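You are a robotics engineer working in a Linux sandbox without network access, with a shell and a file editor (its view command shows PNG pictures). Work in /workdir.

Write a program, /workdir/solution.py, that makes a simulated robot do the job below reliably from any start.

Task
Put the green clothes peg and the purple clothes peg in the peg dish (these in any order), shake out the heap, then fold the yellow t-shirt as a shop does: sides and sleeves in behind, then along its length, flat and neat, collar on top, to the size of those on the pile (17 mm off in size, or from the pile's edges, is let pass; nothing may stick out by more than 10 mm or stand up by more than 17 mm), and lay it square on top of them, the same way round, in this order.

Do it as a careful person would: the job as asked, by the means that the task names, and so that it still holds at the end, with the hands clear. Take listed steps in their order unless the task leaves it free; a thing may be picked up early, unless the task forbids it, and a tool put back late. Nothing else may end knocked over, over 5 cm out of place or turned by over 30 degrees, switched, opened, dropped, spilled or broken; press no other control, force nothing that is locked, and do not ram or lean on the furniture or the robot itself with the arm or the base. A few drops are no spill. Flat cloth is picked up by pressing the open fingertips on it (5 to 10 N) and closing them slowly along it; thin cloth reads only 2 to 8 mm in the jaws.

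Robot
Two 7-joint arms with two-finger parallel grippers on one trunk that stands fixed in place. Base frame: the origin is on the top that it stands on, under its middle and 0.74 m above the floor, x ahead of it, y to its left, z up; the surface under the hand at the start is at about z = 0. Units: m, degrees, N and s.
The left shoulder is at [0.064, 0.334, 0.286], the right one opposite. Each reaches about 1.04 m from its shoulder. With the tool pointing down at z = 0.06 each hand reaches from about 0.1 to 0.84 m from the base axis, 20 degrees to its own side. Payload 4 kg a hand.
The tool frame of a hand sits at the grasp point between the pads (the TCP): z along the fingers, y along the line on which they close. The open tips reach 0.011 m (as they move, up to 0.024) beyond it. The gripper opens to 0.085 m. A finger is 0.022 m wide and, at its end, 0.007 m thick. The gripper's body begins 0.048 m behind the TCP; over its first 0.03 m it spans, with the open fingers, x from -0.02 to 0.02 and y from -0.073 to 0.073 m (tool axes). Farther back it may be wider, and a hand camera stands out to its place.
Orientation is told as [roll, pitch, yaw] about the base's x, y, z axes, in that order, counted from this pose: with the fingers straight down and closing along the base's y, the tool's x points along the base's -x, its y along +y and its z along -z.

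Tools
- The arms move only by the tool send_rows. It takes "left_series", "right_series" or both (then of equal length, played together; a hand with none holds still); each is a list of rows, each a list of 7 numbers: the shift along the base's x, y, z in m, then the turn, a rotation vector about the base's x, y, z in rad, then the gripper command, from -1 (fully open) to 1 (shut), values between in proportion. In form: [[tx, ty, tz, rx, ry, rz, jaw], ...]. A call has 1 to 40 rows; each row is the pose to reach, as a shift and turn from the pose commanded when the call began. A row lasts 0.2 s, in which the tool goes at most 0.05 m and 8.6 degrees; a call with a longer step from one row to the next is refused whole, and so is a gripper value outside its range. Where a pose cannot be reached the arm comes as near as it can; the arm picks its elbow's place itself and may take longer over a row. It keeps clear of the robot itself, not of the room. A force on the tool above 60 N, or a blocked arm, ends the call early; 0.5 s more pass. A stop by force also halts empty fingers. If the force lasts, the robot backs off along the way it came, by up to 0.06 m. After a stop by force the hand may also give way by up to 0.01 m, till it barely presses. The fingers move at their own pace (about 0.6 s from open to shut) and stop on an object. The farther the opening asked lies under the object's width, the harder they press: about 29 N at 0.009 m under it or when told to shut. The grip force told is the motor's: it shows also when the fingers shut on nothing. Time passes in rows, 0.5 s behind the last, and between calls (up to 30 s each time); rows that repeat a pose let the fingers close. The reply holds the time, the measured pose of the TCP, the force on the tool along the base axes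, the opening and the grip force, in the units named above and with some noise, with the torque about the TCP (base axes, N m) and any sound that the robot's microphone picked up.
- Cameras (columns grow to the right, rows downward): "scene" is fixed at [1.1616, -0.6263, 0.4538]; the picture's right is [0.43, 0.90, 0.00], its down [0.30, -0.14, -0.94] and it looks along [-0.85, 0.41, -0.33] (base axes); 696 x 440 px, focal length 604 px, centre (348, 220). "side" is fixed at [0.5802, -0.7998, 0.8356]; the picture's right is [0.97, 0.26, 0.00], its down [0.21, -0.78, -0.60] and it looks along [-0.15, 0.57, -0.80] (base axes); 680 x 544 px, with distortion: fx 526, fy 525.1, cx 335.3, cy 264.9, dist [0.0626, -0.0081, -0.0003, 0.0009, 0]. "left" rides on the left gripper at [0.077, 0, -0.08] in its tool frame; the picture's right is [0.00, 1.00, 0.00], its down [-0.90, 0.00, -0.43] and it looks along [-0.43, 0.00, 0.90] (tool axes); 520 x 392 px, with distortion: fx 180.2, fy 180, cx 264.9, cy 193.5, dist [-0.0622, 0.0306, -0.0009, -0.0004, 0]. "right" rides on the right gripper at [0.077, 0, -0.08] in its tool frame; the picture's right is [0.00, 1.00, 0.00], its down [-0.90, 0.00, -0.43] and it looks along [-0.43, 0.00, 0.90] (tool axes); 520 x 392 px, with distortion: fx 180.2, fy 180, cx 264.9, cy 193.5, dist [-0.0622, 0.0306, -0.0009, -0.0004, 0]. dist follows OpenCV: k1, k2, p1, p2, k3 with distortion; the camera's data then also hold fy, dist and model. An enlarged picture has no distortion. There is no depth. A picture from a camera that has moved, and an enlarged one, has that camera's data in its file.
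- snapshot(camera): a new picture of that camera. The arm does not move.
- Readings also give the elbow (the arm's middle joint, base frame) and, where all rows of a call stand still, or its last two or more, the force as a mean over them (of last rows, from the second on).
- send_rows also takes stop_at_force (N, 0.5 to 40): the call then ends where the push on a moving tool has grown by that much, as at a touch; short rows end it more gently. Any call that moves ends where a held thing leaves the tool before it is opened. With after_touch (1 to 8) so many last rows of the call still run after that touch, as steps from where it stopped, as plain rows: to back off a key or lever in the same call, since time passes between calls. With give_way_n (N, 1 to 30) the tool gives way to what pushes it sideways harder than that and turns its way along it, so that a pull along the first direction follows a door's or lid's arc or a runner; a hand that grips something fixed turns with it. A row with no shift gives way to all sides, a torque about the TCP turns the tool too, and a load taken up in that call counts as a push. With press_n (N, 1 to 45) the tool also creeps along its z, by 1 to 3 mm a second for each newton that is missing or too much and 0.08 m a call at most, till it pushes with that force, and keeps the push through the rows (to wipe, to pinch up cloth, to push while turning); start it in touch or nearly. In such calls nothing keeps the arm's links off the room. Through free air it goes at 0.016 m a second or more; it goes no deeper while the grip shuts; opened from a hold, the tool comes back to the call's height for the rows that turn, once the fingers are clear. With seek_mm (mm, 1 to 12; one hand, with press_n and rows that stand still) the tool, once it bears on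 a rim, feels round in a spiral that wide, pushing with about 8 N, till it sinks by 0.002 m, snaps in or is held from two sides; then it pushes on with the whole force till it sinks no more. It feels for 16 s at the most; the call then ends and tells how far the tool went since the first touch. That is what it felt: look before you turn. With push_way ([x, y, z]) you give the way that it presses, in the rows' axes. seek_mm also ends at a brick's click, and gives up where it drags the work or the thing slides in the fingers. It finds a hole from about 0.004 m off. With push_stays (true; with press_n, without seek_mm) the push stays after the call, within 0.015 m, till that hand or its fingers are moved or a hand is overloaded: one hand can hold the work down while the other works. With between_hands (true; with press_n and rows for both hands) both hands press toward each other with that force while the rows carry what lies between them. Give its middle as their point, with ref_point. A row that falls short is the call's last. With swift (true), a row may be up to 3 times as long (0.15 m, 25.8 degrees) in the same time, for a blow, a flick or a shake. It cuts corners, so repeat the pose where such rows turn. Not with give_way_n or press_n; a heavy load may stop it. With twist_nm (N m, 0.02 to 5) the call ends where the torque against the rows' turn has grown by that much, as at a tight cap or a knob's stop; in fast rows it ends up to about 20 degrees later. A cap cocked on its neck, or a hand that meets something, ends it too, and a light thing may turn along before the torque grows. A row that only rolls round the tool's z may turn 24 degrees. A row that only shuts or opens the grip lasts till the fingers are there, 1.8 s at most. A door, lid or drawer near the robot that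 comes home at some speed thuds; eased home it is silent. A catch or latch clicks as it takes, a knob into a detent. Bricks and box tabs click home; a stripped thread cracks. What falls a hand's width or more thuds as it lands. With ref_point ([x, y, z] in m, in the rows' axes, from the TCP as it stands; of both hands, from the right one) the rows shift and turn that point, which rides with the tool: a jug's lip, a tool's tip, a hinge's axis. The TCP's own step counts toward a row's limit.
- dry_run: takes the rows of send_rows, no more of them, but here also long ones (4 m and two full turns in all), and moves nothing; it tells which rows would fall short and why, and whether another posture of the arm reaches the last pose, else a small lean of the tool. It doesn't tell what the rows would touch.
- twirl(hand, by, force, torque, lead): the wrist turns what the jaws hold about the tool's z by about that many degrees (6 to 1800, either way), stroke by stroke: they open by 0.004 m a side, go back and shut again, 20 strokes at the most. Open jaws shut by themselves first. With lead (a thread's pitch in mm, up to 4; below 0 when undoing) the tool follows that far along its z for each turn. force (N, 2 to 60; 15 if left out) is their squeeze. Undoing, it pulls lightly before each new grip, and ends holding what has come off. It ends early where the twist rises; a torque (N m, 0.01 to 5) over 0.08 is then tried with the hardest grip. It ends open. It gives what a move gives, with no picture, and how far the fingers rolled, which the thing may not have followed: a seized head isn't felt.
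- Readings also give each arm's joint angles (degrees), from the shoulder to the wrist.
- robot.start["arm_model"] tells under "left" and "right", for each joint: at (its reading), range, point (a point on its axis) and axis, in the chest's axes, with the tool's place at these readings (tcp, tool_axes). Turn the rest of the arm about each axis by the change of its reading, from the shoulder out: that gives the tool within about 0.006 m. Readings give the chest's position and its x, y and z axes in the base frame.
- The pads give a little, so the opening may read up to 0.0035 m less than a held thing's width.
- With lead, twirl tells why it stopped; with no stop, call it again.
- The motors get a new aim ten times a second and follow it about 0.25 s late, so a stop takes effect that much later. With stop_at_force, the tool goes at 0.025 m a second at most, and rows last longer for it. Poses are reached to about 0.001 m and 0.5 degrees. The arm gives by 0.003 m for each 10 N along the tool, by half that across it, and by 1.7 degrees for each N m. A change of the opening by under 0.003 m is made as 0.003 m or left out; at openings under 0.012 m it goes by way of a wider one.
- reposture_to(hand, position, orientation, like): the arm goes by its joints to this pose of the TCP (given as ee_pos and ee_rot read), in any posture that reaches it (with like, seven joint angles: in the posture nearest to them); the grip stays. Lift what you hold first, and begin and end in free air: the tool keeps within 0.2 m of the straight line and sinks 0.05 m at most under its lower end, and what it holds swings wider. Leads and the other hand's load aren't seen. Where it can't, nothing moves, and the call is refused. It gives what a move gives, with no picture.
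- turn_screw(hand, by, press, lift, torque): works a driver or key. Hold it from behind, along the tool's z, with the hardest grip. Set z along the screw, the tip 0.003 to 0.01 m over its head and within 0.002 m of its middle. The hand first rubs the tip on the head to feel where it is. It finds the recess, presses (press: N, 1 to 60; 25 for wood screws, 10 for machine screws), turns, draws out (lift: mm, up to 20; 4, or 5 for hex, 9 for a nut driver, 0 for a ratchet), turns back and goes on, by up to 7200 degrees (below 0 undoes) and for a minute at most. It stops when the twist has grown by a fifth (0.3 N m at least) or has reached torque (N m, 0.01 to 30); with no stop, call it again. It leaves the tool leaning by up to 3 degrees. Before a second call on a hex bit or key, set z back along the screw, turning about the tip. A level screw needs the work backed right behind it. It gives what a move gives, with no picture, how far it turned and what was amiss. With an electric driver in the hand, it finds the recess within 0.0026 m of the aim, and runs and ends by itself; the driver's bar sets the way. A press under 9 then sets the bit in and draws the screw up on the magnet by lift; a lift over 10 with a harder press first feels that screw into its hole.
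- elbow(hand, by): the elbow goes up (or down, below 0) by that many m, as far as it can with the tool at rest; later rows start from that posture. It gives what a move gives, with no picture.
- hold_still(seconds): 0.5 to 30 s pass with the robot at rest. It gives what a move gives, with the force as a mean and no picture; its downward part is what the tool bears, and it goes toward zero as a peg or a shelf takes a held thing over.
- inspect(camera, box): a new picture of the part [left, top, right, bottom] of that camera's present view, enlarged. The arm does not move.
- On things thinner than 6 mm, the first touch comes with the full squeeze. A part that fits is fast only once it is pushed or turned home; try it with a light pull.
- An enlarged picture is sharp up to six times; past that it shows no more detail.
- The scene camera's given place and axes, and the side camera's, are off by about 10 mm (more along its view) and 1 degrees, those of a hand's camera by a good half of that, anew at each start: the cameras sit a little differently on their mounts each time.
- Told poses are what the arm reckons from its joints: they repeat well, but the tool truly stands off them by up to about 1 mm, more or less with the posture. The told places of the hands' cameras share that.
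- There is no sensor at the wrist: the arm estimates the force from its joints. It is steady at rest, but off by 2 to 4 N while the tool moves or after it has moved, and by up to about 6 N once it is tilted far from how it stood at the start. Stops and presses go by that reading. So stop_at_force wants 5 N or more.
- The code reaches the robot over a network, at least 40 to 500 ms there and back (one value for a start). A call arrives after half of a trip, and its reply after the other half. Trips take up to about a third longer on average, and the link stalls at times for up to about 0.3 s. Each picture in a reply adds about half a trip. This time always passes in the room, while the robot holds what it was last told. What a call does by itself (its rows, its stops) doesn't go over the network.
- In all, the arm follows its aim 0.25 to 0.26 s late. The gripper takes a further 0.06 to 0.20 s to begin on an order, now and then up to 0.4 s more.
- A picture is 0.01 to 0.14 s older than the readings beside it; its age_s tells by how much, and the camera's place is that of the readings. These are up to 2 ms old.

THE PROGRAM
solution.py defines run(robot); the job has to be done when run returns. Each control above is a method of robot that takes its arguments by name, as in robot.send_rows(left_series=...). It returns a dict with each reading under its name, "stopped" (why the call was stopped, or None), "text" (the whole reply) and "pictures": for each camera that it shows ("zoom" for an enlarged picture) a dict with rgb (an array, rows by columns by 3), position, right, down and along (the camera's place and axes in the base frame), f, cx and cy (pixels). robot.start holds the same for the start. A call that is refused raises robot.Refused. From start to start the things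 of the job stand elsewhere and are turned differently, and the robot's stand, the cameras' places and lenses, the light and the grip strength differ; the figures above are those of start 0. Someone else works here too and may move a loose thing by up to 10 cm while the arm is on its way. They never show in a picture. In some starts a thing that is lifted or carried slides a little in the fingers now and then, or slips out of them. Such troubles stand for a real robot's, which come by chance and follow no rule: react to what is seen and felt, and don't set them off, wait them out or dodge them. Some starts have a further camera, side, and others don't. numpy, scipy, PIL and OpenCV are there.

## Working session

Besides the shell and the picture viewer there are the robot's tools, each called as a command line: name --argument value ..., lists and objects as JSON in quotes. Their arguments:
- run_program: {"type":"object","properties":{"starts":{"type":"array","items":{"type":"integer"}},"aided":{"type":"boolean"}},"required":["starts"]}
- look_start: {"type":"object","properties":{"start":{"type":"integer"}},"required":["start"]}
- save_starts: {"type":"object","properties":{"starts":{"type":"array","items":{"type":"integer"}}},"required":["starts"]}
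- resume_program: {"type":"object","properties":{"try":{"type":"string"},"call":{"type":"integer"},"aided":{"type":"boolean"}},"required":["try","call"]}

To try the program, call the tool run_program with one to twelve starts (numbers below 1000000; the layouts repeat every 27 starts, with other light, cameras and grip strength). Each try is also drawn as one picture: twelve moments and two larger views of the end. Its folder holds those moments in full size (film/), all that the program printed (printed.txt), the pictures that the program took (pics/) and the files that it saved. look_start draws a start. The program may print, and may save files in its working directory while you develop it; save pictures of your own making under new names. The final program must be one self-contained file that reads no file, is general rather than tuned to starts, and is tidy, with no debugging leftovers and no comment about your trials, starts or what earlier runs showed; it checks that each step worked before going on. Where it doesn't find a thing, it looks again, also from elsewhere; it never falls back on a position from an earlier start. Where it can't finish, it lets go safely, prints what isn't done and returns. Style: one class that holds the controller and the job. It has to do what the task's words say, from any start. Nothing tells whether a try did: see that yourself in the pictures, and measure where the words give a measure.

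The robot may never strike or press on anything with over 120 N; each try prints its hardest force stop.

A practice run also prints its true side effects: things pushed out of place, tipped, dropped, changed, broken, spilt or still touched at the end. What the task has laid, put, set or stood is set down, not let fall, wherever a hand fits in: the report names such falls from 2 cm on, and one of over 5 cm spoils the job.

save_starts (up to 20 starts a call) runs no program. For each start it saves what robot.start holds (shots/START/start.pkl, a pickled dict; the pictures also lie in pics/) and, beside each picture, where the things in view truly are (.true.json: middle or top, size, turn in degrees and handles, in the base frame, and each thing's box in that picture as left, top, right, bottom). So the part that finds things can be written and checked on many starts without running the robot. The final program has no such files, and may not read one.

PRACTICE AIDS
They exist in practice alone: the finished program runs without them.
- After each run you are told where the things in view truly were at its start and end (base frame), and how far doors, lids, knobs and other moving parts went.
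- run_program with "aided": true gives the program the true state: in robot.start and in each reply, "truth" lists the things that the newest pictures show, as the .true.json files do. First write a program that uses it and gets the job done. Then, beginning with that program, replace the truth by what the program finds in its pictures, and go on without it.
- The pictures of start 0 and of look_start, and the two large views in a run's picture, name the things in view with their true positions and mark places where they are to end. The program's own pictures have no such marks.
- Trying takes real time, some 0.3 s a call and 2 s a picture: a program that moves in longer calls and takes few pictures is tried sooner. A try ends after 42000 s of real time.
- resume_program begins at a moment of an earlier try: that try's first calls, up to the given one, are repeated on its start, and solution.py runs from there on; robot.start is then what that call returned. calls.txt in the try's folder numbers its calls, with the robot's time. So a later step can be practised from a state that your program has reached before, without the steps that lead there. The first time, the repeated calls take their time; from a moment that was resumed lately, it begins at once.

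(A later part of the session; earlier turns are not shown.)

View /workdir/view/cat.png

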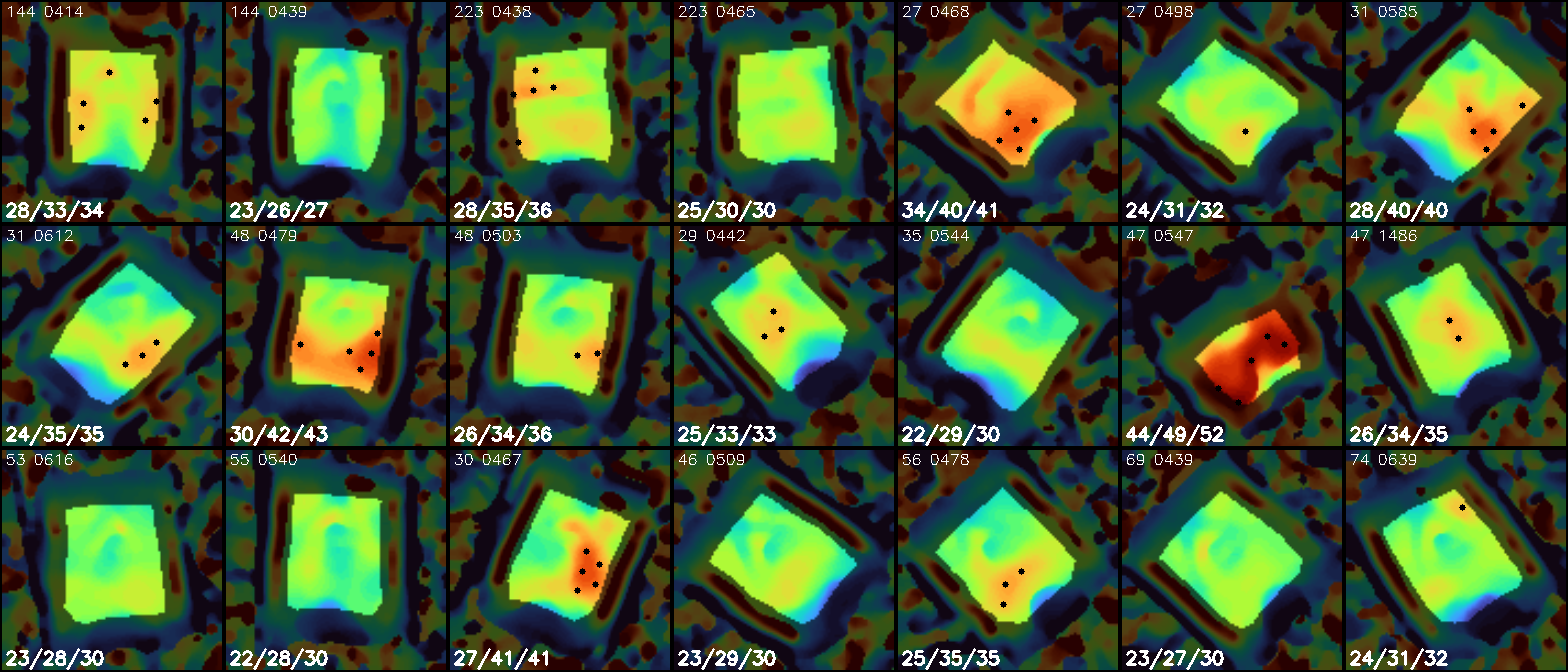

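```bash
cd /workdir && python3 dev/build.py && rm -rf src_020 && cp -r src src_020 && wc -l solution.py src/*.py && python3 -c "import ast;ast.parse(open('solution.py').read())" && cat src/f_cloth.py
```

```text
1622 lines
  1622 solution.py
    59 src/a_head.py
   195 src/b_arms.py
   204 src/c_vision.py
   238 src/d_things.py
   357 src/e_job.py
   469 src/f_cloth.py
    43 src/y_dev.py
    57 src/z_run.py
  3244 total

    # ------------------------------------------------------------ cloth in the hands

    def top_at(self, grip, gap, margin=0.003):
        """The height of what lies under the cloth where fingers so far open come down on a grip."""
        fingers = outer(grip, along(np.array([0, -gap / 2]) + CORNERS[[0, 1, 2, 3, 0]] * (0.022, gap + 0.016), 0.01))
        knuckles = outer(grip, np.array([0, -gap / 2]) + CORNERS * (0.03, gap + 0.06))
        if box_distance(self.pile, PILE, np.vstack([fingers, knuckles])).min() < margin:
            return PILE_TOP
        return BOARD_TOP if box_distance(self.board, BOARD, fingers).min() < margin else 0.0

    def above(self, p, z):
        """The pose with its fingertips at height z over what lies under the cloth there."""
        return resting(p, z + self.top_at(np.array([*(p[:2] + toward(p[5] + 90) * p[6] / 2), p[5] + 90]), p[6]))

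    def cleared(self, grips, inset=INSET):
        """The grips, moved into the cloth till the fingers stand on the counter and clear of the board."""
        return [next((shifted for shifted in (moved(grip, 0, y) for y in np.arange(0, 0.06, 0.002))
                      if self.on_counter(shifted[:2]) and not self.top_at(shifted, inset + 0.01, 0.006)), grip) for grip in grips]

    def holds_cloth(self, hands):
        return all(self.reading[hand + '_finger_gap'] > 0.0009 for hand in hands)

    def lies_as_seen(self, hand, grip, outline):
        """Whether the hand above a grip sees the cloth's edge where the outline has it."""
        cells = raster(grip, 0.09, 0.001)
        colour, seen = self.view(self.picture(hand), cells, self.top_at(grip, INSET) + 0.005)
        cloth = closed(opened(tinted(colour, 'yellow'), 2), 4)
        off = ndimage.distance_transform_edt(cloth) + ndimage.distance_transform_edt(~cloth)
        near = outline[np.linalg.norm(outline - outer(grip, (0, -0.02)), axis=1) < 0.035]
        column, row = np.int32((near - cells[0, 0]) * 1000).T
        off = off[row, column][seen[row, column]]
        self.say('edge', hand, len(off), np.median(off) if len(off) else None)  # DEV
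        return len(off) < 5 or np.median(off) < 11

    def pinch(self, path, grips, outline, inset=INSET, tilt=0):
        """Takes the cloth at the start of a path: the outer finger, lower by `tilt`, gathers its edge against the inner one."""
        own = {hand: min(grips, key=lambda grip: np.linalg.norm(grip[:2] - p[:2])) for hand, p in path[0].items()}
        gap = inset + 0.01
        start = ease({hand: changed(p, xy=outer(own[hand], (0, -gap / 3)), lean=toward(own[hand][2]) * tilt)
                      for hand, p in path[0].items()}, True)[1]

        def jaws(opening, up):
            return {hand: resting(changed(p, xy=outer(own[hand], (0, -opening / 2 - 0.001)), gap=opening),
                                  self.top_at(own[hand], gap) + up)
                    for hand, p in start.items()}

        self.home()
        if not (self.approach([jaws(gap, 0)] + path[1:], 0.08, gap)
                and all(self.lies_as_seen(hand, grip, outline) for hand, grip in own.items())):
            return False
        if self.move([ease(jaws(gap, 0.03))[1]]) and self.move([jaws(gap, 0)] * 2, 0.012):
            self.move([jaws(gap * part, 0) for part in (0.7, 0.4, 0.15, 0, 0)])
            if self.holds_cloth(own):
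                return True
        self.move([jaws(gap, 0.006)] * 2 + [jaws(gap, 0.06)], 0.03)
        return False

    def release(self, hands, way, z, wipe=0.01, gap=0.024):
        """Opens the fingers, strokes the edge that they held toward the heading `way`, presses it down to z and rises."""
        apart, level = {}, {}
        for hand in hands:
            p = self.at[hand]
            out = np.r_[toward(way + wrap(2 * (p[5] + 90 - way)) / 2), 0]
            apart[hand] = resting(changed(p, out * gap / 2, gap=gap), p[2])
            level[hand] = changed(apart[hand], out * wipe, lean=(0, 0))
        level = ease(level, True)[1]
        down = {hand: self.above(p, z) for hand, p in level.items()}
        level = {hand: changed(p, z=max(p[2], down[hand][2])) for hand, p in level.items()}
        self.move([apart, apart, level, down], 0.02, persist=1)
        self.move([ease(self.shifted(hands, (0, 0, rise)))[1] for rise in (0.03, 0.08)], 0.03, persist=1)

    # ------------------------------------------------------------ seeing the shirt

    def shirt_in(self, picture, z):
        """The shirt's outline, its hem if that shows, and whether its print shows. None unless it is all in view."""
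        cells = raster(self.places['yellow'], 0.42, 0.001)
        colour, seen = self.view(picture, cells, z)
        yellow = largest(closed(opened(tinted(colour, 'yellow') & self.on_counter(cells, -0.1), 3), 4))
        if yellow.sum() < 8000:
            return None
        hull = cv2.fillConvexPoly(np.zeros(seen.shape, 'u1'), cv2.convexHull(cv2.findNonZero(np.uint8(yellow))), 1) > 0
        printed = opened((tinted(colour, 'green') | tinted(colour, 'blue') | tinted(colour, 'red')) & hull
                         & ((box_distance(self.board, BOARD, cells) > 0.01) | (z > PILE_TOP)), 2)
        mask = ndimage.binary_fill_holes(largest(closed(yellow | printed, 4)))
        self.places['yellow'] = np.array(cv2.minEnclosingCircle(np.float32(cells[mask]))[0])
        if (ndimage.binary_dilation(mask, iterations=3) & ~seen).any():
            return None
        outline = outline_of(mask, cells)
        self.dev_view(colour, cells, outline); self.last = picture  # DEV
        return outline, find_hem(outline, colour, cells), (printed & mask).sum() > 100

    def see_shirt(self, half, z=0.005):
        if 'yellow' in self.places and box_distance(self.pile, PILE, self.places['yellow']) < 0:
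            z = PILE_TOP + 0.02
        return self.find('yellow', half, z, lambda picture: self.shirt_in(picture, z))

    def misfit(self, outline, shirt, edge):
        """How far from the outline the points of an edge lie that are not beyond the counter."""
        points = outer(shirt, edge)
        return np.abs(depth_in(outline, points[self.on_counter(points)]))

    def follow(self, shirt, edge):
        """Looks at the shirt, which should lie about in this frame and have this edge. Gives its outline and its frame."""
        self.places['yellow'] = outer(shirt, (edge.min(0) + edge.max(0)) / 2)
        outline = self.see_shirt(*((0.18, 0.012) if edge is PACKET else (0.28, 0.005)))[0]
        body = body_of(edge)
        shirt = fit_edges(outline, shirt, body[self.on_counter(outer(shirt, body))])
        self.dev_frame(shirt, edge); self.say('follow', shirt, np.percentile(self.misfit(outline, shirt, body), (50, 90, 100)), np.int32(sides_of(outline, shirt, edge[:, 1].min() + 0.02, 0.39)[::2].T * 1000).tolist()); self.keep()  # DEV
        return outline, shirt

    # ------------------------------------------------------------ finding room for the shirt

    def clearance(self, points):
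        """How far points on the counter are from the board and from the robot's feet."""
        return np.min([box_distance(self.board, BOARD, points), *(np.linalg.norm(points - foot, axis=-1) - 0.05 for foot in FEET)], 0)

    def crowding(self, step, origins, angle):
        """A cost for the room that the shirt and the fingers lack in a step, for frames at these origins and one heading."""
        area = raster((0, 0.22), 0.24, 0.04).reshape(-1, 2)
        area = np.vstack([step.edge[::3], area[depth_in(step.edge, area) > 0.015]])
        fingers = np.vstack([outer(np.array(grip), CORNERS * (0.022, 0.046) - (0, 0.016)) for grip in step.grips])
        area, fingers = (origins[:, None] + outer(np.array([0, 0, angle]), points) for points in (area, fingers))
        margin = np.minimum(self.clearance(fingers), 0.008 - box_distance(self.counter, self.counter_size, fingers)).min(1)
        cost = np.interp(self.clearance(area).min(1), [-0.2, -0.01, 0.012], [20, 1.1, 0]) + np.interp(margin, [-1, 0.004, 0.024], [150, 0.7, 0])
        weight, allowed = (500, 0) if step is DOUBLE or step is STACK else (160, 0.012)
        cost += weight * np.maximum(box_distance(self.counter, self.counter_size, area) - allowed, 0).mean(1)
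        if step is DRAPE:   # the doubled chest weighs enough to pull the shirt off the counter
            chest = origins[:, None] + outer(np.array([0, 0, angle]), [(x, -0.04) for x in (-0.16, -0.05, 0.05, 0.16)])
            cost += 200 * np.maximum(box_distance(self.counter, self.counter_size, chest), 0).mean(1)
        if step.hang:       # the hands pass along two lines, which have to keep away from the robot's feet
            lines = [(side * step.hang[0] / 2, y) for side in (-1, 1) for y in np.arange(-0.03, step.hang[1] + 0.05, 0.03)]
            lines = origins[:, None] + outer(np.array([0, 0, angle]), lines)
            cost += 40 * np.maximum(0.125 - np.linalg.norm(lines[:, :, None] - FEET, axis=-1).min((1, 2)), 0)
        return cost

    def rough_effort(self, step, origins, angle):
        """A quick guess at `effort`, for frames at these origins and one heading."""
        grips = [moved(np.array([0, 0, angle]), *grip) for grip in step.grips]
        inward = (grips[1] - grips[0])[:2]
        lean = unit(inward) * 14 * (np.linalg.norm(inward) < 0.2)
        pair = np.array([pose(outer(grip, (0, -0.015)), 0, grip[2], 0, lean * side) for grip, side in zip(grips, (1, -1))])
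        pairs = pair + np.c_[origins, np.zeros((len(origins), 5))][:, None]
        cost = self.crowding(step, origins, angle) + 20 * handiness(pairs)
        if step is LAY:
            cost += 5 * handiness(pairs + [*toward(angle) * LENGTH, 0.42, 0, 0, 0, 0])
        return cost

    def effort(self, step, shirt):
        """How hard a step is with the shirt in this frame: 0 where it is easy."""
        grips, outward = [moved(shirt, *grip) for grip in step.grips], 0
        if step is LAY:
            cost = share([track[5::2] for track in lay_tracks(grips, moved(shirt, 0, INSET), *LAY.hang)], firm=())[0]
        else:
            cost, path = self.plan_stack(grips) if step is STACK else share([track[::2] for track in fold_tracks(grips, outer(shirt, step.crease))])
            outward = sum(max(-p[3:5] @ toward(grips[0][2]), 0) for p in path[0].values())
        return cost - step.usual + outward / 8 + self.crowding(step, shirt[None, :2], shirt[2])[0]

    def total_effort(self, steps, shirt, limit=np.inf):
        """The effort of the first step, and of each later one or of sliding the shirt for it. Counts up to a limit."""
        cost = self.effort(steps[0], shirt)
        for step in steps[1:]:
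            if cost < limit:
                crowded = self.crowding(step, shirt[None, :2], shirt[2])[0] > SLIDE
                cost += SLIDE if crowded else min(self.effort(step, shirt), SLIDE)
        return cost

    def places_for(self, steps, near=None):
        """For each heading the frame that promises best for these steps, with a rough cost and the cost of sliding it there."""
        middle, found = steps[0].edge.mean(0), []
        radius, most = np.linalg.norm(steps[0].edge - middle, axis=1).max(), 180 if near is None else 150 if steps[0] is STACK else 60
        centres = raster((0.4, 0), 0.45, 0.0125).reshape(-1, 2)
        centres = centres[(self.clearance(centres) > 0.09) & self.on_counter(centres, 0.07) & (centres[:, 0] > 0.12)]
        away = np.linalg.norm(centres - ((0.38, 0) if near is None else outer(near, middle)), axis=1)
        for turn in range(-most, min(most + 1, 180), 15):
            angle = turn + (0 if near is None else near[2])
            origins = centres - outer(np.array([0, 0, angle]), middle)
            travel = away / 3 if near is None else (away + radius * np.radians(abs(turn))) / 0.3
            few = np.argsort(self.crowding(steps[0], origins, angle) + travel)[:400:2]
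            cost = self.rough_effort(steps[0], origins[few], angle) + travel[few]
            few, cost = few[np.argsort(cost)[:60]], np.sort(cost)[:60]
            cost += sum(np.minimum(self.rough_effort(step, origins[few], angle), SLIDE) for step in steps[1:])
            k = few[cost.argmin()]
            found.append((cost.min(), travel[k], np.array([*origins[k], angle])))
        return sorted(found, key=lambda place: place[0])

    def plan_sites(self):
        """Notes where the shirt could be laid to be folded, and where it could first be drawn out, with their costs."""
        self.sites = []
        places = [(rough, site, steps) for steps in ([LAY] + steps_from(first) for first in (-1, 1))
                  for rough, _, site in self.places_for(steps)]
        for rough, site, steps in sorted(places, key=lambda place: place[0])[:24]:
            limit = min([found[0] for found in self.sites] + [12]) + 2.5
            if not any(np.allclose(site, found[1]) for found in self.sites):
                cost = self.total_effort(steps, site, limit)
                self.sites += [(cost, site)] * bool(cost < limit)
        self.sites.sort(key=lambda found: found[0])
        self.drapes = [(rough + min(cost - self.sites[0][0] + (wrap(site[2] - drape[2]) / 80) ** 2 for cost, site in self.sites), drape)
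                       for rough, _, drape in self.places_for([DRAPE])]
        self.say('sites', [(round(c, 2), s.round(3).tolist()) for c, s in self.sites])  # DEV

    def plan_slide(self, edge, shirt, goal, floor=0.0):
        """Cost and path for sliding the shirt from its frame to another."""
        frames = slide_frames(edge, shirt, goal)
        room = [self.clearance(outer(frame, edge)).min() for frame in frames]
        cost, path = share(slide_tracks(edge, frames, floor), firm=range(len(frames)) if edge is PACKET else ())
        return cost / 2 + 50 * max(min(room[0], 0.008) - min(room), 0), path

    def slide(self, path):
        """Presses the fingertips on the shirt and takes it along a path."""
        (z, gap), *_ = (p[[2, 6]] for p in path[0].values())
        path = [{hand: resting(p, z) for hand, p in poses.items()} for poses in path]
        self.home()
        if self.approach(path, 0.07, gap) and self.move(path[:1], 0.015):
            self.move(path, 0.012)
        self.move([ease(self.shifted(path[0], z=z + 0.08))[1]], 0.02)

    def make_room(self, steps, outline, shirt, failures):
        """Slides the shirt on if the first of these steps is hard here, or has failed here. Gives its outline and its frame."""
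        for _ in range(3):
            here = self.effort(steps[0], shirt) + 0.6 * failures
            self.say('effort', here, self.crowding(steps[0], shirt[None, :2], shirt[2]))  # DEV
            if here < SLIDE:
                break
            best = self.total_effort(steps, shirt) + 0.6 * failures - 0.2, None, None
< truncated lines 238-242 >
...re, path, goal), key=lambda found: found[0])
            self.say('slide', best[0], shirt, best[2])  # DEV
            if best[1] is None:
                break
            self.slide(best[1])
            (outline, shirt), failures = self.follow(best[2], steps[0].edge), 0
        return outline, shirt

    # ------------------------------------------------------------ spreading the shirt

    def plan_lay(self, step, grips, shunned):
        """Path, grips and site of the easiest way to draw the shirt out. No path if the grips are hard to reach."""
        if step is LAY:
            options = [(cost, grips, moved(site, 0, INSET)) for cost, site in self.sites]
        else:
            options = [(cost + 2 * swap, grips[::-1] if swap else grips, site) for swap in (0, 1) for cost, site in self.drapes]
        best = 20, None, None, None
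        for cost, grips, site in sorted(options, key=lambda option: option[0]):
            cost += 3 * sum(np.allclose(site, other) for other in shunned)
            if cost < min(best[0], 12):
                more, path = share(lay_tracks(grips, site, *step.hang))
                best = min(best, (cost + more, path, grips, site), key=lambda found: found[0])
        self.say('lay', best[0], best[2], best[3])  # DEV
        if best[1] and ease({hand: changed(p, lean=(0, 0)) for hand, p in best[1][0].items()}, True)[0] < 1.2:
            return best[1:]
        return None, None, None

    def draw_out(self, step, path, site):
        """Lifts the pinched shirt, pulls it taut, shakes it if it was crumpled and draws it out. False if the arms got stuck."""
        lifted = self.move(path[1:4], 0.04, persist=1) and self.holds_cloth(HANDS)
        across = unit(path[3]['left'][:2] - path[3]['right'][:2])

        def apart(poses, span):
            middle = (poses['left'][:2] + poses['right'][:2]) / 2
            poses = {hand: changed(poses[hand], xy=middle + across * side * span / 2, lean=(0, 0)) for hand, side in zip(HANDS, (1, -1))}
            return ease({hand: changed(p, z=max(p[2], self.above(p, 0.005)[2])) for hand, p in poses.items()})[1]

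        if lifted:
            self.move([apart(path[3], step.hang[0] + 0.012)], 0.02, stop_at_force=5)
        span = np.linalg.norm(self.at['left'][:2] - self.at['right'][:2]) - 0.012
        self.say('span', span + 0.012)  # DEV
        top = apart(path[3], span)
        self.move([top])
        if lifted and (step is DRAPE or not self.shaken):
            down = {hand: changed(p, (*-toward(site[2]) * 0.04, -0.07)) for hand, p in top.items()}
            self.move([down, top] * 3 + [top] * 2, swift=True)
            self.shaken = True
        self.dev_shot(top['left'][:3] / 2 + top['right'][:3] / 2 - [0, 0, 0.22], 0.65)  # DEV
        laid = self.move([apart(poses, span) for poses in path[5:-1]], 0.035, persist=2)
        self.release(HANDS, site[2] + 180, 0.004, 0.025)
        self.places['yellow'] = outer(site, (0, 0.45 * step.hang[1]))
        return laid

    def fetch(self, outline, goal):
        """Pulls the shirt with one hand a stretch toward a place where both hands reach it."""
        tip = outline[np.linalg.norm(outline - goal, axis=1).argmin()]
        grip = min(self.cleared(tip_grips(outline)), key=lambda grip: np.linalg.norm(grip[:2] - tip))
        way = unit(goal - grip[:2]) * np.clip(np.linalg.norm(goal - grip[:2]), 0.08, 0.2)
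        cost, path = share([[pose(grip[:2] + way * k, z, grip[2]) for k, z in ((0, 0), (0.2, 0.03), (1, 0.03), (1, 0.005))]])
        self.say('fetch', cost, grip, way)  # DEV
        if cost < 3 and self.pinch(path, [grip], outline, INSET + 0.004):
            self.move(path[1:], 0.03, persist=1)
            self.release(path[0], grip[2] + 180, 0.004, 0.025)
            self.places['yellow'] = self.places['yellow'] + way / 2

    def spread(self):
        """Shakes the shirt out and lays it flat, face down. Gives its outline and its frame."""
        goal, done, shunned, held, misses = outer(self.sites[0][1], (0, LENGTH / 2)), [], [], [], 0
        for attempt in range(12):
            outline, hem, face_up = self.see_shirt(0.3 if attempt else 0.2)
            shirt, slack = fit_shirt(outline), min(0.013 + 0.003 * done.count('hem'), 0.022)
            off, sleeves = self.misfit(outline, shirt, body_of(SHIRT)), self.misfit(outline, shirt, SHIRT).max()
            self.say('shirt', shirt, 'body', np.percentile(off, (50, 90, 100)), 'sleeves', sleeves, 'hem', hem is not None, 'up', face_up, sorted(DEBUG)[:2]); DEBUG.clear()  # DEV
            self.dev_frame(shirt, SHIRT); self.keep()  # DEV
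            flat = np.percentile(off, 90) < slack and off.max() < 2.5 * slack
            if flat and not face_up and sleeves < 0.09:
                return outline, shirt
            if np.percentile(off, 70) < 0.02:
                hem = stretch_between(outline, *outer(shirt, [(-HEM / 2, 0), (HEM / 2, 0)]))
            holds = [(DRAPE, tip_grips(outline, misses // 2 + rank, held), INSET + 0.004) for rank in range(4)]
            worn = misses > 2 or (done[-2:] == ['hem', 'hem'] and not flat)
            if (done or self.shaken) and hem is not None and len(hem) > 100 and not worn:
                holds.insert(0, (LAY, hem_grips(outline, hem)[::-1 if face_up else 1], INSET))
            for step, grips, inset in holds[:1 if np.linalg.norm(outline.mean(0) - goal) > 0.2 else None]:
                path, grips, site = self.plan_lay(step, self.cleared(grips, inset), shunned)
                if path and self.pinch(path, grips, outline, inset):
                    shunned += [site] * (not self.draw_out(step, path, site))
                    done.append('hem' if step is LAY else 'tips')
                    held, misses = [p[:2] for p in self.at.values()], -1
                if path:
                    misses += 1
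                    break
            else:
                self.fetch(outline, goal)
        raise RuntimeError('the shirt does not lie flat')

    # ------------------------------------------------------------ folding it

    def fold(self, grips, crease, outline, tilt, z):
        """Pinches the cloth, carries it over a crease and lets it go. False if it could not be taken."""
        cost, path = share(fold_tracks(grips, crease))
        self.say('fold', cost, grips)  # DEV
        if cost > 4 or not self.pinch(path, grips, outline, 0.022, tilt):
            return False
        self.move(path[1:], 0.035, persist=1)
        self.release(path[0], grips[0][2], z)
        return True

    def expect(self, outline, shirt, edge, slack, name):
        if np.percentile(self.misfit(outline, shirt, body_of(edge)), 85) > slack:
            raise RuntimeError(f'the shirt is out of shape after folding {name}')

    def fold_side(self, steps, outline, shirt):
        """Folds one side and its sleeve in. Gives the new outline and frame."""
        side, second = np.sign(steps[0].crease[0]), steps[1] is DOUBLE

        def unfolded():
            return [grip for grip in self.cleared(side_grips(outline, shirt, side)) if side * inner(shirt, grip[:2])[0] > CREASE + 0.008]

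        for failures in range(5):
            outline, shirt = self.make_room(steps, outline, shirt, failures)
            other = np.median(sides_of(outline, shirt, 0.03, 0.38)[:, int(side < 0)]) if second else -side * CREASE
            line = side * (CREASE - 0.001) + np.clip(other + side * CREASE, -0.008, 0.008)
            self.say('side', side, line)  # DEV
            if unfolded():
                self.fold(unfolded(), outer(shirt, (line, 0)), outline, 0, 0.003 + 0.002 * second)
                outline, shirt = self.follow(shirt, steps[1].edge)
            if not unfolded():
                self.expect(outline, shirt, steps[1].edge, 0.024, 'a side in')
                return outline, shirt
        raise RuntimeError('a side of the shirt cannot be folded in')

    def fold_length(self, outline, shirt):
        """Folds the hem up behind the collar. Gives the new outline and frame."""
        for failures in range(5):
            outline, shirt = self.make_room([DOUBLE, STACK], outline, shirt, failures)
            y = inner(shirt, outline)[:, 1]
            line = y.max() - (LENGTH - WAIST)
            self.say('strip', np.percentile(y, 4), y.max(), line)  # DEV
            if self.fold(self.cleared(end_grips(outline, shirt, DOUBLE, 0.022)), outer(shirt, (0, line)), outline, 3, 0.005):
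                outline, shirt = self.follow(shirt, PACKET)
                self.say('folded', inner(shirt, outline).min(0), inner(shirt, outline).max(0))  # DEV
                if np.ptp(inner(shirt, outline)[:, 1]) < LENGTH - 0.03:
                    self.expect(outline, shirt, PACKET, 0.024, 'it along its length')
                    return outline, shirt
            outline, shirt = self.follow(shirt, DOUBLE.edge)
        raise RuntimeError('the shirt cannot be folded along its length')

    # ------------------------------------------------------------ laying it on the pile

    def plan_stack(self, grips):
        """Cost and path of the easiest way to take the folded shirt by its fold and turn it over onto the pile."""
        goal, turn = outer(self.pile, (0, DEEP + 0.021 - PILE[1] / 2)), wrap(self.pile[2] + 180 - grips[0][2])
        return min((share(hang_tracks(grips, goal, way)) for way in turn + np.array([0, -360, 360]) if abs(way) < 210),
                   key=lambda found: found[0])

    def turn_over(self, path, shirt):
        """Carries the pinched shirt over the pile and lays it down. If a hand loses it or gets stuck, puts it back and gives False."""
        for start, end in (1, 2), (2, len(path) - 6), (len(path) - 6, len(path)):
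            laying = end == len(path)
            if laying:
                self.raise_elbows(HANDS)
                self.rest(1.0)
                self.dev_shot(path[-6]['left'][:3] / 2 + path[-6]['right'][:3] / 2 - [0, 0, 0.1], 0.45)  # DEV
            self.move(path[start:end], 0.03 if laying else 0.035, persist=2)
            stuck = max(np.linalg.norm(self.at[hand][:3] - p[:3]) for hand, p in path[end - 1].items()) > (0.035 if laying else 0.08)
            if stuck or not (laying or self.holds_cloth(HANDS)):
                reached = np.argmin([np.linalg.norm(poses['left'][:3] - self.at['left'][:3]) for poses in path])
                self.move(path[reached:0:-1] + [{hand: resting(p, 0.008) for hand, p in path[0].items()}], 0.035, persist=2)
                self.release(HANDS, shirt[2] + 180, 0.005)
                return False
        self.release(HANDS, self.pile[2] + 180, 0.004, 0.018)
        self.places['yellow'] = self.pile[:2]
        return True

    def stack(self, outline, shirt):
        """Lays the folded shirt on the pile, collar up."""
        self.find('blue', 0.24, PILE_TOP, self.measure_pile)
        for failures in range(5):
            outline, shirt = self.make_room([STACK], outline, shirt, failures)
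            grips = end_grips(outline, shirt, STACK, DEEP)
            cost, path = self.plan_stack(grips)
            path = set_back(path)
            path[-1] = {hand: resting(p, PILE_TOP + 0.004) for hand, p in path[-1].items()}
            self.say('packet', shirt, np.ptp(inner(shirt, outline), axis=0), cost); self.keep()  # DEV
            if self.pinch(path, grips, outline, DEEP, 10) and self.turn_over(path, shirt):
                return
            outline, shirt = self.follow(shirt, PACKET)
            self.expect(outline, shirt, PACKET, 0.024, 'it and lifting it')
        raise RuntimeError('the folded shirt cannot be taken up')

    def pat(self, spots):
        """Presses the open fingertips on the shirt on the pile, with the hand over each of these spots in turn."""
        track = [pose(outer(self.pile, spot), PILE_TOP + z, self.pile[2], OPEN) for spot in spots for z in (0.05, 0.007)]
        path = [{hand: resting(p, p[2]) for hand, p in poses.items()} for poses in share([track], firm=range(len(track)))[1]]
        self.home()
        if self.approach(path, 0.04, OPEN):
            for up, down in zip(path[::2], path[1::2]):
                self.move([up, down, down], 0.025)  # DEV
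                self.move([up], 0.025); continue  # DEV
                self.move([up, down, down, up], 0.025)

    def check_pile(self):
        """Looks whether the shirt lies front up and square on the pile. Gives its outline and how far its edges are off."""
        outline, _, face_up = self.see_shirt(0.18)
        sides, y = sides_of(outline, self.pile, -0.08, 0.06), inner(self.pile, outline)[:, 1]
        edges = np.array([np.median(sides, 0), [np.percentile(y, 5), y.max()]]) * [-1, 1] - np.array(PILE)[:, None] / 2
        self.say('placed', edges.ravel(), face_up, np.int32(sides[::2].T * 1000).tolist(), inner(self.pile, outline).min(0), inner(self.pile, outline).max(0)); self.keep()  # DEV
        if not face_up or np.abs(edges).max() > 0.02:
            raise RuntimeError('the shirt does not lie square on the pile')
        return outline, np.abs(edges).max()

    def thickness(self, outline):
        """Points well inside the shirt on the pile, and how high it stands there, from two pictures side by side."""
        pictures, cells = [self.look(self.pile, 0.18, PILE_TOP + 0.02)], raster(self.pile, 0.15, 0.001)
        hand = pictures[0]['hand']
        beside = np.array([changed(self.at[hand], shift * tool_axes(self.at[hand])[:, 1]) for shift in (-0.07, 0.07)])
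        self.move([{hand: beside[arm_model(hand, beside)[0].argmin()]}])
        pictures.append(self.picture(hand, raster(self.pile, 0.18, 0.002), PILE_TOP + 0.02))
        __import__('pickle').dump((pictures, self.fix[hand], outline, self.pile, 0.08), open(f"stereo_{self.reading['time']:06.1f}.pkl", 'wb'))  # DEV
        height = relief(pictures, self.fix[hand], cells, PILE_TOP + np.arange(0, 0.055, 0.001))[::3, ::3].ravel() - PILE_TOP
        points = cells[::3, ::3].reshape(-1, 2)
        inside = depth_in(outline, points) > 0.029
        return inner(self.pile, points[inside]), height[inside]

    def flatten(self):
        """Pats the shirt on the pile where it has most layers, then on each hump that is left, and checks how it lies."""
        spots = (-0.064, 0), (-0.064, -0.048), (0, -0.048), (0.064, -0.048), (0.064, 0), (0, 0)
        for _ in range(3):
            self.pat(spots)
            outline, off = self.check_pile()
            points, height = self.thickness(outline)
            spots = [(x, y - np.copysign(OPEN / 2, y)) for x, y in humps(points, height, THICK)]
            self.say('thick', np.median(height), height.max(), np.round(spots, 3).tolist())  # DEV
            if not spots:
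                break
        proud = np.percentile(height, 98) - np.median(height)
        if proud > 0.017:
            raise RuntimeError('the shirt does not lie flat on the pile')
        print(f'The shirt lies on the pile, its edges within {1000 * off:.0f} mm of the others and flat to {1000 * proud:.0f} mm.')
```

run_program --starts '[107,75,33,50,41,51]' --aided false

```text
start 107: the program ran to its end; ended at 593 s after 297 calls; force stops 0; side effects: none; picture: runs/020_start107/film.png
truly, at the start (base frame, m): green clothes peg middle [0.252, -0.296, 0.018], turned 133.0 degrees; peg dish top [0.422, -0.315, 0.016], turned 169.0 degrees; purple clothes peg middle [0.322, -0.296, 0.021], turned -11.0 degrees; yellow t-shirt middle [0.297, 0.238, 0.032], its own corners (two of the hem, then the upper outer ends) [[0.313, 0.16, 0.001], [0.295, 0.23, 0.001], [0.388, 0.3, 0.001], [0.229, 0.172, 0.001]], the middle of its top edge [0.308, 0.324, 0.005], 21% lying open; peg dish middle [0.422, -0.315, 0.027], turned -11.0 degrees; folded blue t-shirt middle [0.402, -0.127, 0.043], turned -10.0 degrees; laundry board middle [0.39, -0.177, 0.006], turned -11.0 degrees; folded red t-shirt middle [0.408, -0.12, 0.022], turned -12.0 degrees
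truly, at the end (base frame, m): green clothes peg middle [0.423, -0.297, 0.022], turned 51.0 degrees; peg dish top [0.422, -0.316, 0.016], turned 169.0 degrees; purple clothes peg middle [0.418, -0.33, 0.025], turned -101.0 degrees; yellow t-shirt middle [0.393, -0.143, 0.065], its own corners (two of the hem, then the upper outer ends) [[0.322, -0.051, 0.052], [0.456, -0.061, 0.061], [0.377, -0.106, 0.063], [0.429, -0.099, 0.061]], the middle of its top edge [0.411, -0.026, 0.055], 29% lying open; peg dish middle [0.422, -0.316, 0.027], turned -11.0 degrees; folded blue t-shirt middle [0.402, -0.127, 0.043], turned -10.0 degrees; laundry board middle [0.39, -0.177, 0.006], turned -11.0 degrees; folded red t-shirt middle [0.408, -0.12, 0.022], turned -12.0 degrees
The shirt lies on the pile, its edges within 14 mm of the others and flat to 7 mm.
took 7015 s ....................................................................................................................................................................................................................................................................................................................................................................................................................................................................................................................................................................................................................................................................................................................................................................................................................................................................................................................................................................................................................................................................................................................................................................................................................................................................................................................................................

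start 75: the program ran to its end; ended at 547 s after 283 calls; force stops 0; side effects: none; picture: runs/020_start75/film.png
truly, at the start (base frame, m): green clothes peg middle [0.32, -0.32, 0.021], turned 8.0 degrees; peg dish top [0.47, -0.299, 0.016], turned -172.0 degrees; purple clothes peg middle [0.369, -0.313, 0.021], turned 8.0 degrees; yellow t-shirt middle [0.296, 0.228, 0.032], its own corners (two of the hem, then the upper outer ends) [[0.313, 0.151, 0.001], [0.294, 0.221, 0.001], [0.387, 0.292, 0.001], [0.229, 0.162, 0.001]], the middle of its top edge [0.306, 0.315, 0.005], 21% lying open; peg dish middle [0.47, -0.299, 0.027], turned 8.0 degrees; folded blue t-shirt middle [0.391, -0.127, 0.043], turned 9.0 degrees; laundry board middle [0.396, -0.178, 0.006], turned 8.0 degrees; folded red t-shirt middle [0.383, -0.118, 0.022], turned 7.0 degrees
truly, at the end (base frame, m): green clothes peg middle [0.473, -0.314, 0.025], turned 100.0 degrees; peg dish top [0.47, -0.297, 0.016], turned -172.0 degrees; purple clothes peg middle [0.469, -0.282, 0.025], turned 98.0 degrees; yellow t-shirt middle [0.396, -0.144, 0.066], its own corners (two of the hem, then the upper outer ends) [[0.354, -0.083, 0.055], [0.435, -0.059, 0.06], [0.35, -0.1, 0.078], [0.427, -0.12, 0.065]], the middle of its top edge [0.381, -0.017, 0.055], 29% lying open; peg dish middle [0.47, -0.297, 0.027], turned 8.0 degrees; folded blue t-shirt middle [0.391, -0.127, 0.043], turned 8.0 degrees; laundry board middle [0.396, -0.178, 0.006], turned 8.0 degrees; folded red t-shirt middle [0.383, -0.118, 0.022], turned 7.0 degrees
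The shirt lies on the pile, its edges within 3 mm of the others and flat to 6 mm.
took 6819 s ....................................................................................................................................................................................................................................................................................................................................................................................................................................................................................................................................................................................................................................................................................................................................................................................................................................................................................................................................................................................................................................................................................................................................................................................................................................................................................................................................................

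start 33: the program ran to its end; ended at 647 s after 314 calls; force stops 0; side effects: none; picture: runs/020_start33/film.png
truly, at the start (base frame, m): green clothes peg middle [0.343, -0.319, 0.021], turned 1.0 degrees; peg dish top [0.473, -0.343, 0.016], turned 172.0 degrees; purple clothes peg middle [0.393, -0.318, 0.021], turned 1.0 degrees; yellow t-shirt middle [0.431, 0.216, 0.032], its own corners (two of the hem, then the upper outer ends) [[0.435, 0.137, 0.001], [0.427, 0.209, 0.001], [0.53, 0.265, 0.001], [0.353, 0.161, 0.001]], the middle of its top edge [0.454, 0.3, 0.005], 21% lying open; peg dish middle [0.473, -0.343, 0.027], turned -8.0 degrees; folded blue t-shirt middle [0.437, -0.136, 0.043], turned 2.0 degrees; laundry board middle [0.436, -0.188, 0.006], turned 1.0 degrees; folded red t-shirt middle [0.435, -0.128, 0.022], turned 0.0 degrees
truly, at the end (base frame, m): green clothes peg middle [0.475, -0.327, 0.025], turned 83.0 degrees; peg dish top [0.472, -0.344, 0.016], turned 173.0 degrees; purple clothes peg middle [0.472, -0.359, 0.025], turned 84.0 degrees; yellow t-shirt middle [0.431, -0.153, 0.065], its own corners (two of the hem, then the upper outer ends) [[0.383, -0.07, 0.058], [0.461, -0.056, 0.059], [0.433, -0.114, 0.074], [0.472, -0.117, 0.062]], the middle of its top edge [0.419, -0.032, 0.055], 28% lying open; peg dish middle [0.472, -0.344, 0.027], turned -7.0 degrees; folded blue t-shirt middle [0.437, -0.136, 0.043], turned 2.0 degrees; laundry board middle [0.436, -0.188, 0.006], turned 1.0 degrees; folded red t-shirt middle [0.435, -0.128, 0.022], turned 0.0 degrees
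The shirt lies on the pile, its edges within 11 mm of the others and flat to 5 mm.
took 7599 s ....................................................................................................................................................................................................................................................................................................................................................................................................................................................................................................................................................................................................................................................................................................................................................................................................................................................................................................................................................................................................................................................................................................................................................................................................................................................................................................................................................

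start 50: the program ran to its end; ended at 511 s after 283 calls; force stops 0; side effects: none; picture: runs/020_start50/film.png
truly, at the start (base frame, m): green clothes peg middle [0.378, -0.307, 0.021], turned 0.0 degrees; peg dish top [0.53, -0.307, 0.016], turned 180.0 degrees; purple clothes peg middle [0.428, -0.307, 0.021], turned 0.0 degrees; yellow t-shirt middle [0.428, 0.243, 0.032], its own corners (two of the hem, then the upper outer ends) [[0.425, 0.163, 0.001], [0.424, 0.236, 0.001], [0.531, 0.283, 0.001], [0.346, 0.195, 0.001]], the middle of its top edge [0.459, 0.324, 0.005], 21% lying open; peg dish middle [0.53, -0.307, 0.027], turned 0.0 degrees; laundry board middle [0.474, -0.177, 0.006], turned 0.0 degrees; folded blue t-shirt middle [0.476, -0.126, 0.043], turned 0.0 degrees; folded red t-shirt middle [0.475, -0.118, 0.022], turned -1.0 degrees
truly, at the end (base frame, m): green clothes peg middle [0.53, -0.322, 0.025], turned -88.0 degrees; peg dish top [0.53, -0.306, 0.016], turned 180.0 degrees; purple clothes peg middle [0.53, -0.29, 0.025], turned -89.0 degrees; yellow t-shirt middle [0.486, -0.142, 0.066], its own corners (two of the hem, then the upper outer ends) [[0.448, -0.065, 0.055], [0.568, -0.063, 0.056], [0.453, -0.1, 0.064], [0.536, -0.1, 0.068]], the middle of its top edge [0.491, -0.013, 0.055], 29% lying open; peg dish middle [0.53, -0.306, 0.027], turned 0.0 degrees; folded blue t-shirt middle [0.476, -0.126, 0.043], turned 0.0 degrees; laundry board middle [0.474, -0.177, 0.006], turned 0.0 degrees; folded red t-shirt middle [0.475, -0.118, 0.022], turned -1.0 degrees
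The shirt lies on the pile, its edges within 13 mm of the others and flat to 7 mm.
took 6824 s ....................................................................................................................................................................................................................................................................................................................................................................................................................................................................................................................................................................................................................................................................................................................................................................................................................................................................................................................................................................................................................................................................................................................................................................................................................................................................................................................................................

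start 41: the program ran to its end; ended at 492 s after 288 calls; force stops 0; side effects: none; picture: runs/020_start41/film.png
truly, at the start (base frame, m): green clothes peg middle [0.701, 0.1, 0.021], turned 54.0 degrees; peg dish top [0.791, 0.222, 0.016], turned -126.0 degrees; purple clothes peg middle [0.73, 0.14, 0.021], turned 54.0 degrees; yellow t-shirt middle [0.317, 0.525, 0.032], its own corners (two of the hem, then the upper outer ends) [[0.392, 0.5, 0.001], [0.322, 0.519, 0.001], [0.307, 0.635, 0.001], [0.34, 0.433, 0.001]], the middle of its top edge [0.247, 0.577, 0.005], 21% lying open; folded blue t-shirt middle [0.612, 0.286, 0.043], turned 54.0 degrees; folded red t-shirt middle [0.6, 0.286, 0.022], turned 53.0 degrees; laundry board middle [0.652, 0.254, 0.006], turned 54.0 degrees
truly, at the end (base frame, m): green clothes peg middle [0.802, 0.213, 0.025], turned 145.0 degrees; peg dish top [0.789, 0.223, 0.016], turned -127.0 degrees; purple clothes peg middle [0.777, 0.231, 0.025], turned 144.0 degrees; yellow t-shirt middle [0.633, 0.268, 0.066], its own corners (two of the hem, then the upper outer ends) [[0.558, 0.306, 0.055], [0.607, 0.349, 0.057], [0.571, 0.262, 0.073], [0.66, 0.308, 0.063]], the middle of its top edge [0.526, 0.346, 0.055], 28% lying open; folded blue t-shirt middle [0.613, 0.286, 0.043], turned 54.0 degrees; folded red t-shirt middle [0.6, 0.286, 0.022], turned 53.0 degrees; laundry board middle [0.652, 0.254, 0.006], turned 54.0 degrees
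The shirt lies on the pile, its edges within 9 mm of the others and flat to 8 mm.
took 6379 s ....................................................................................................................................................................................................................................................................................................................................................................................................................................................................................................................................................................................................................................................................................................................................................................................................................................................................................................................................................................................................................................................................................................................................................................................................................................................................................................................................................

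start 51: the program ran to its end; ended at 660 s after 316 calls; force stops 0; side effects: none; picture: runs/020_start51/film.png
truly, at the start (base frame, m): green clothes peg middle [0.695, 0.113, 0.021], turned 44.0 degrees; peg dish top [0.803, 0.22, 0.016], turned -136.0 degrees; purple clothes peg middle [0.739, 0.13, 0.018], turned -156.0 degrees; yellow t-shirt middle [0.313, 0.542, 0.032], its own corners (two of the hem, then the upper outer ends) [[0.367, 0.484, 0.001], [0.315, 0.535, 0.001], [0.358, 0.643, 0.001], [0.289, 0.451, 0.001]], the middle of its top edge [0.277, 0.621, 0.005], 21% lying open; folded blue t-shirt middle [0.637, 0.311, 0.043], turned 45.0 degrees
truly, at the end (base frame, m): green clothes peg middle [0.815, 0.207, 0.025], turned 136.0 degrees; peg dish top [0.799, 0.223, 0.016], turned -137.0 degrees; purple clothes peg middle [0.789, 0.232, 0.022], turned -59.0 degrees; yellow t-shirt middle [0.652, 0.293, 0.065], its own corners (two of the hem, then the upper outer ends) [[0.557, 0.337, 0.055], [0.607, 0.372, 0.06], [0.6, 0.279, 0.074], [0.628, 0.315, 0.059]], the middle of its top edge [0.563, 0.38, 0.055], 27% lying open; folded blue t-shirt middle [0.638, 0.311, 0.043], turned 45.0 degrees; folded red t-shirt middle [0.632, 0.315, 0.022], turned 44.0 degrees; laundry board middle [0.672, 0.273, 0.006], turned 44.0 degrees
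The shirt lies on the pile, its edges within 8 mm of the others and flat to 9 mm.
took 7951 s ....................................................................................................................................................................................................................................................................................................................................................................................................................................................................................................................................................................................................................................................................................................................................................................................................................................................................................................................................................................................................................................................................................................................................................................................................................................................................................................................................................
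```

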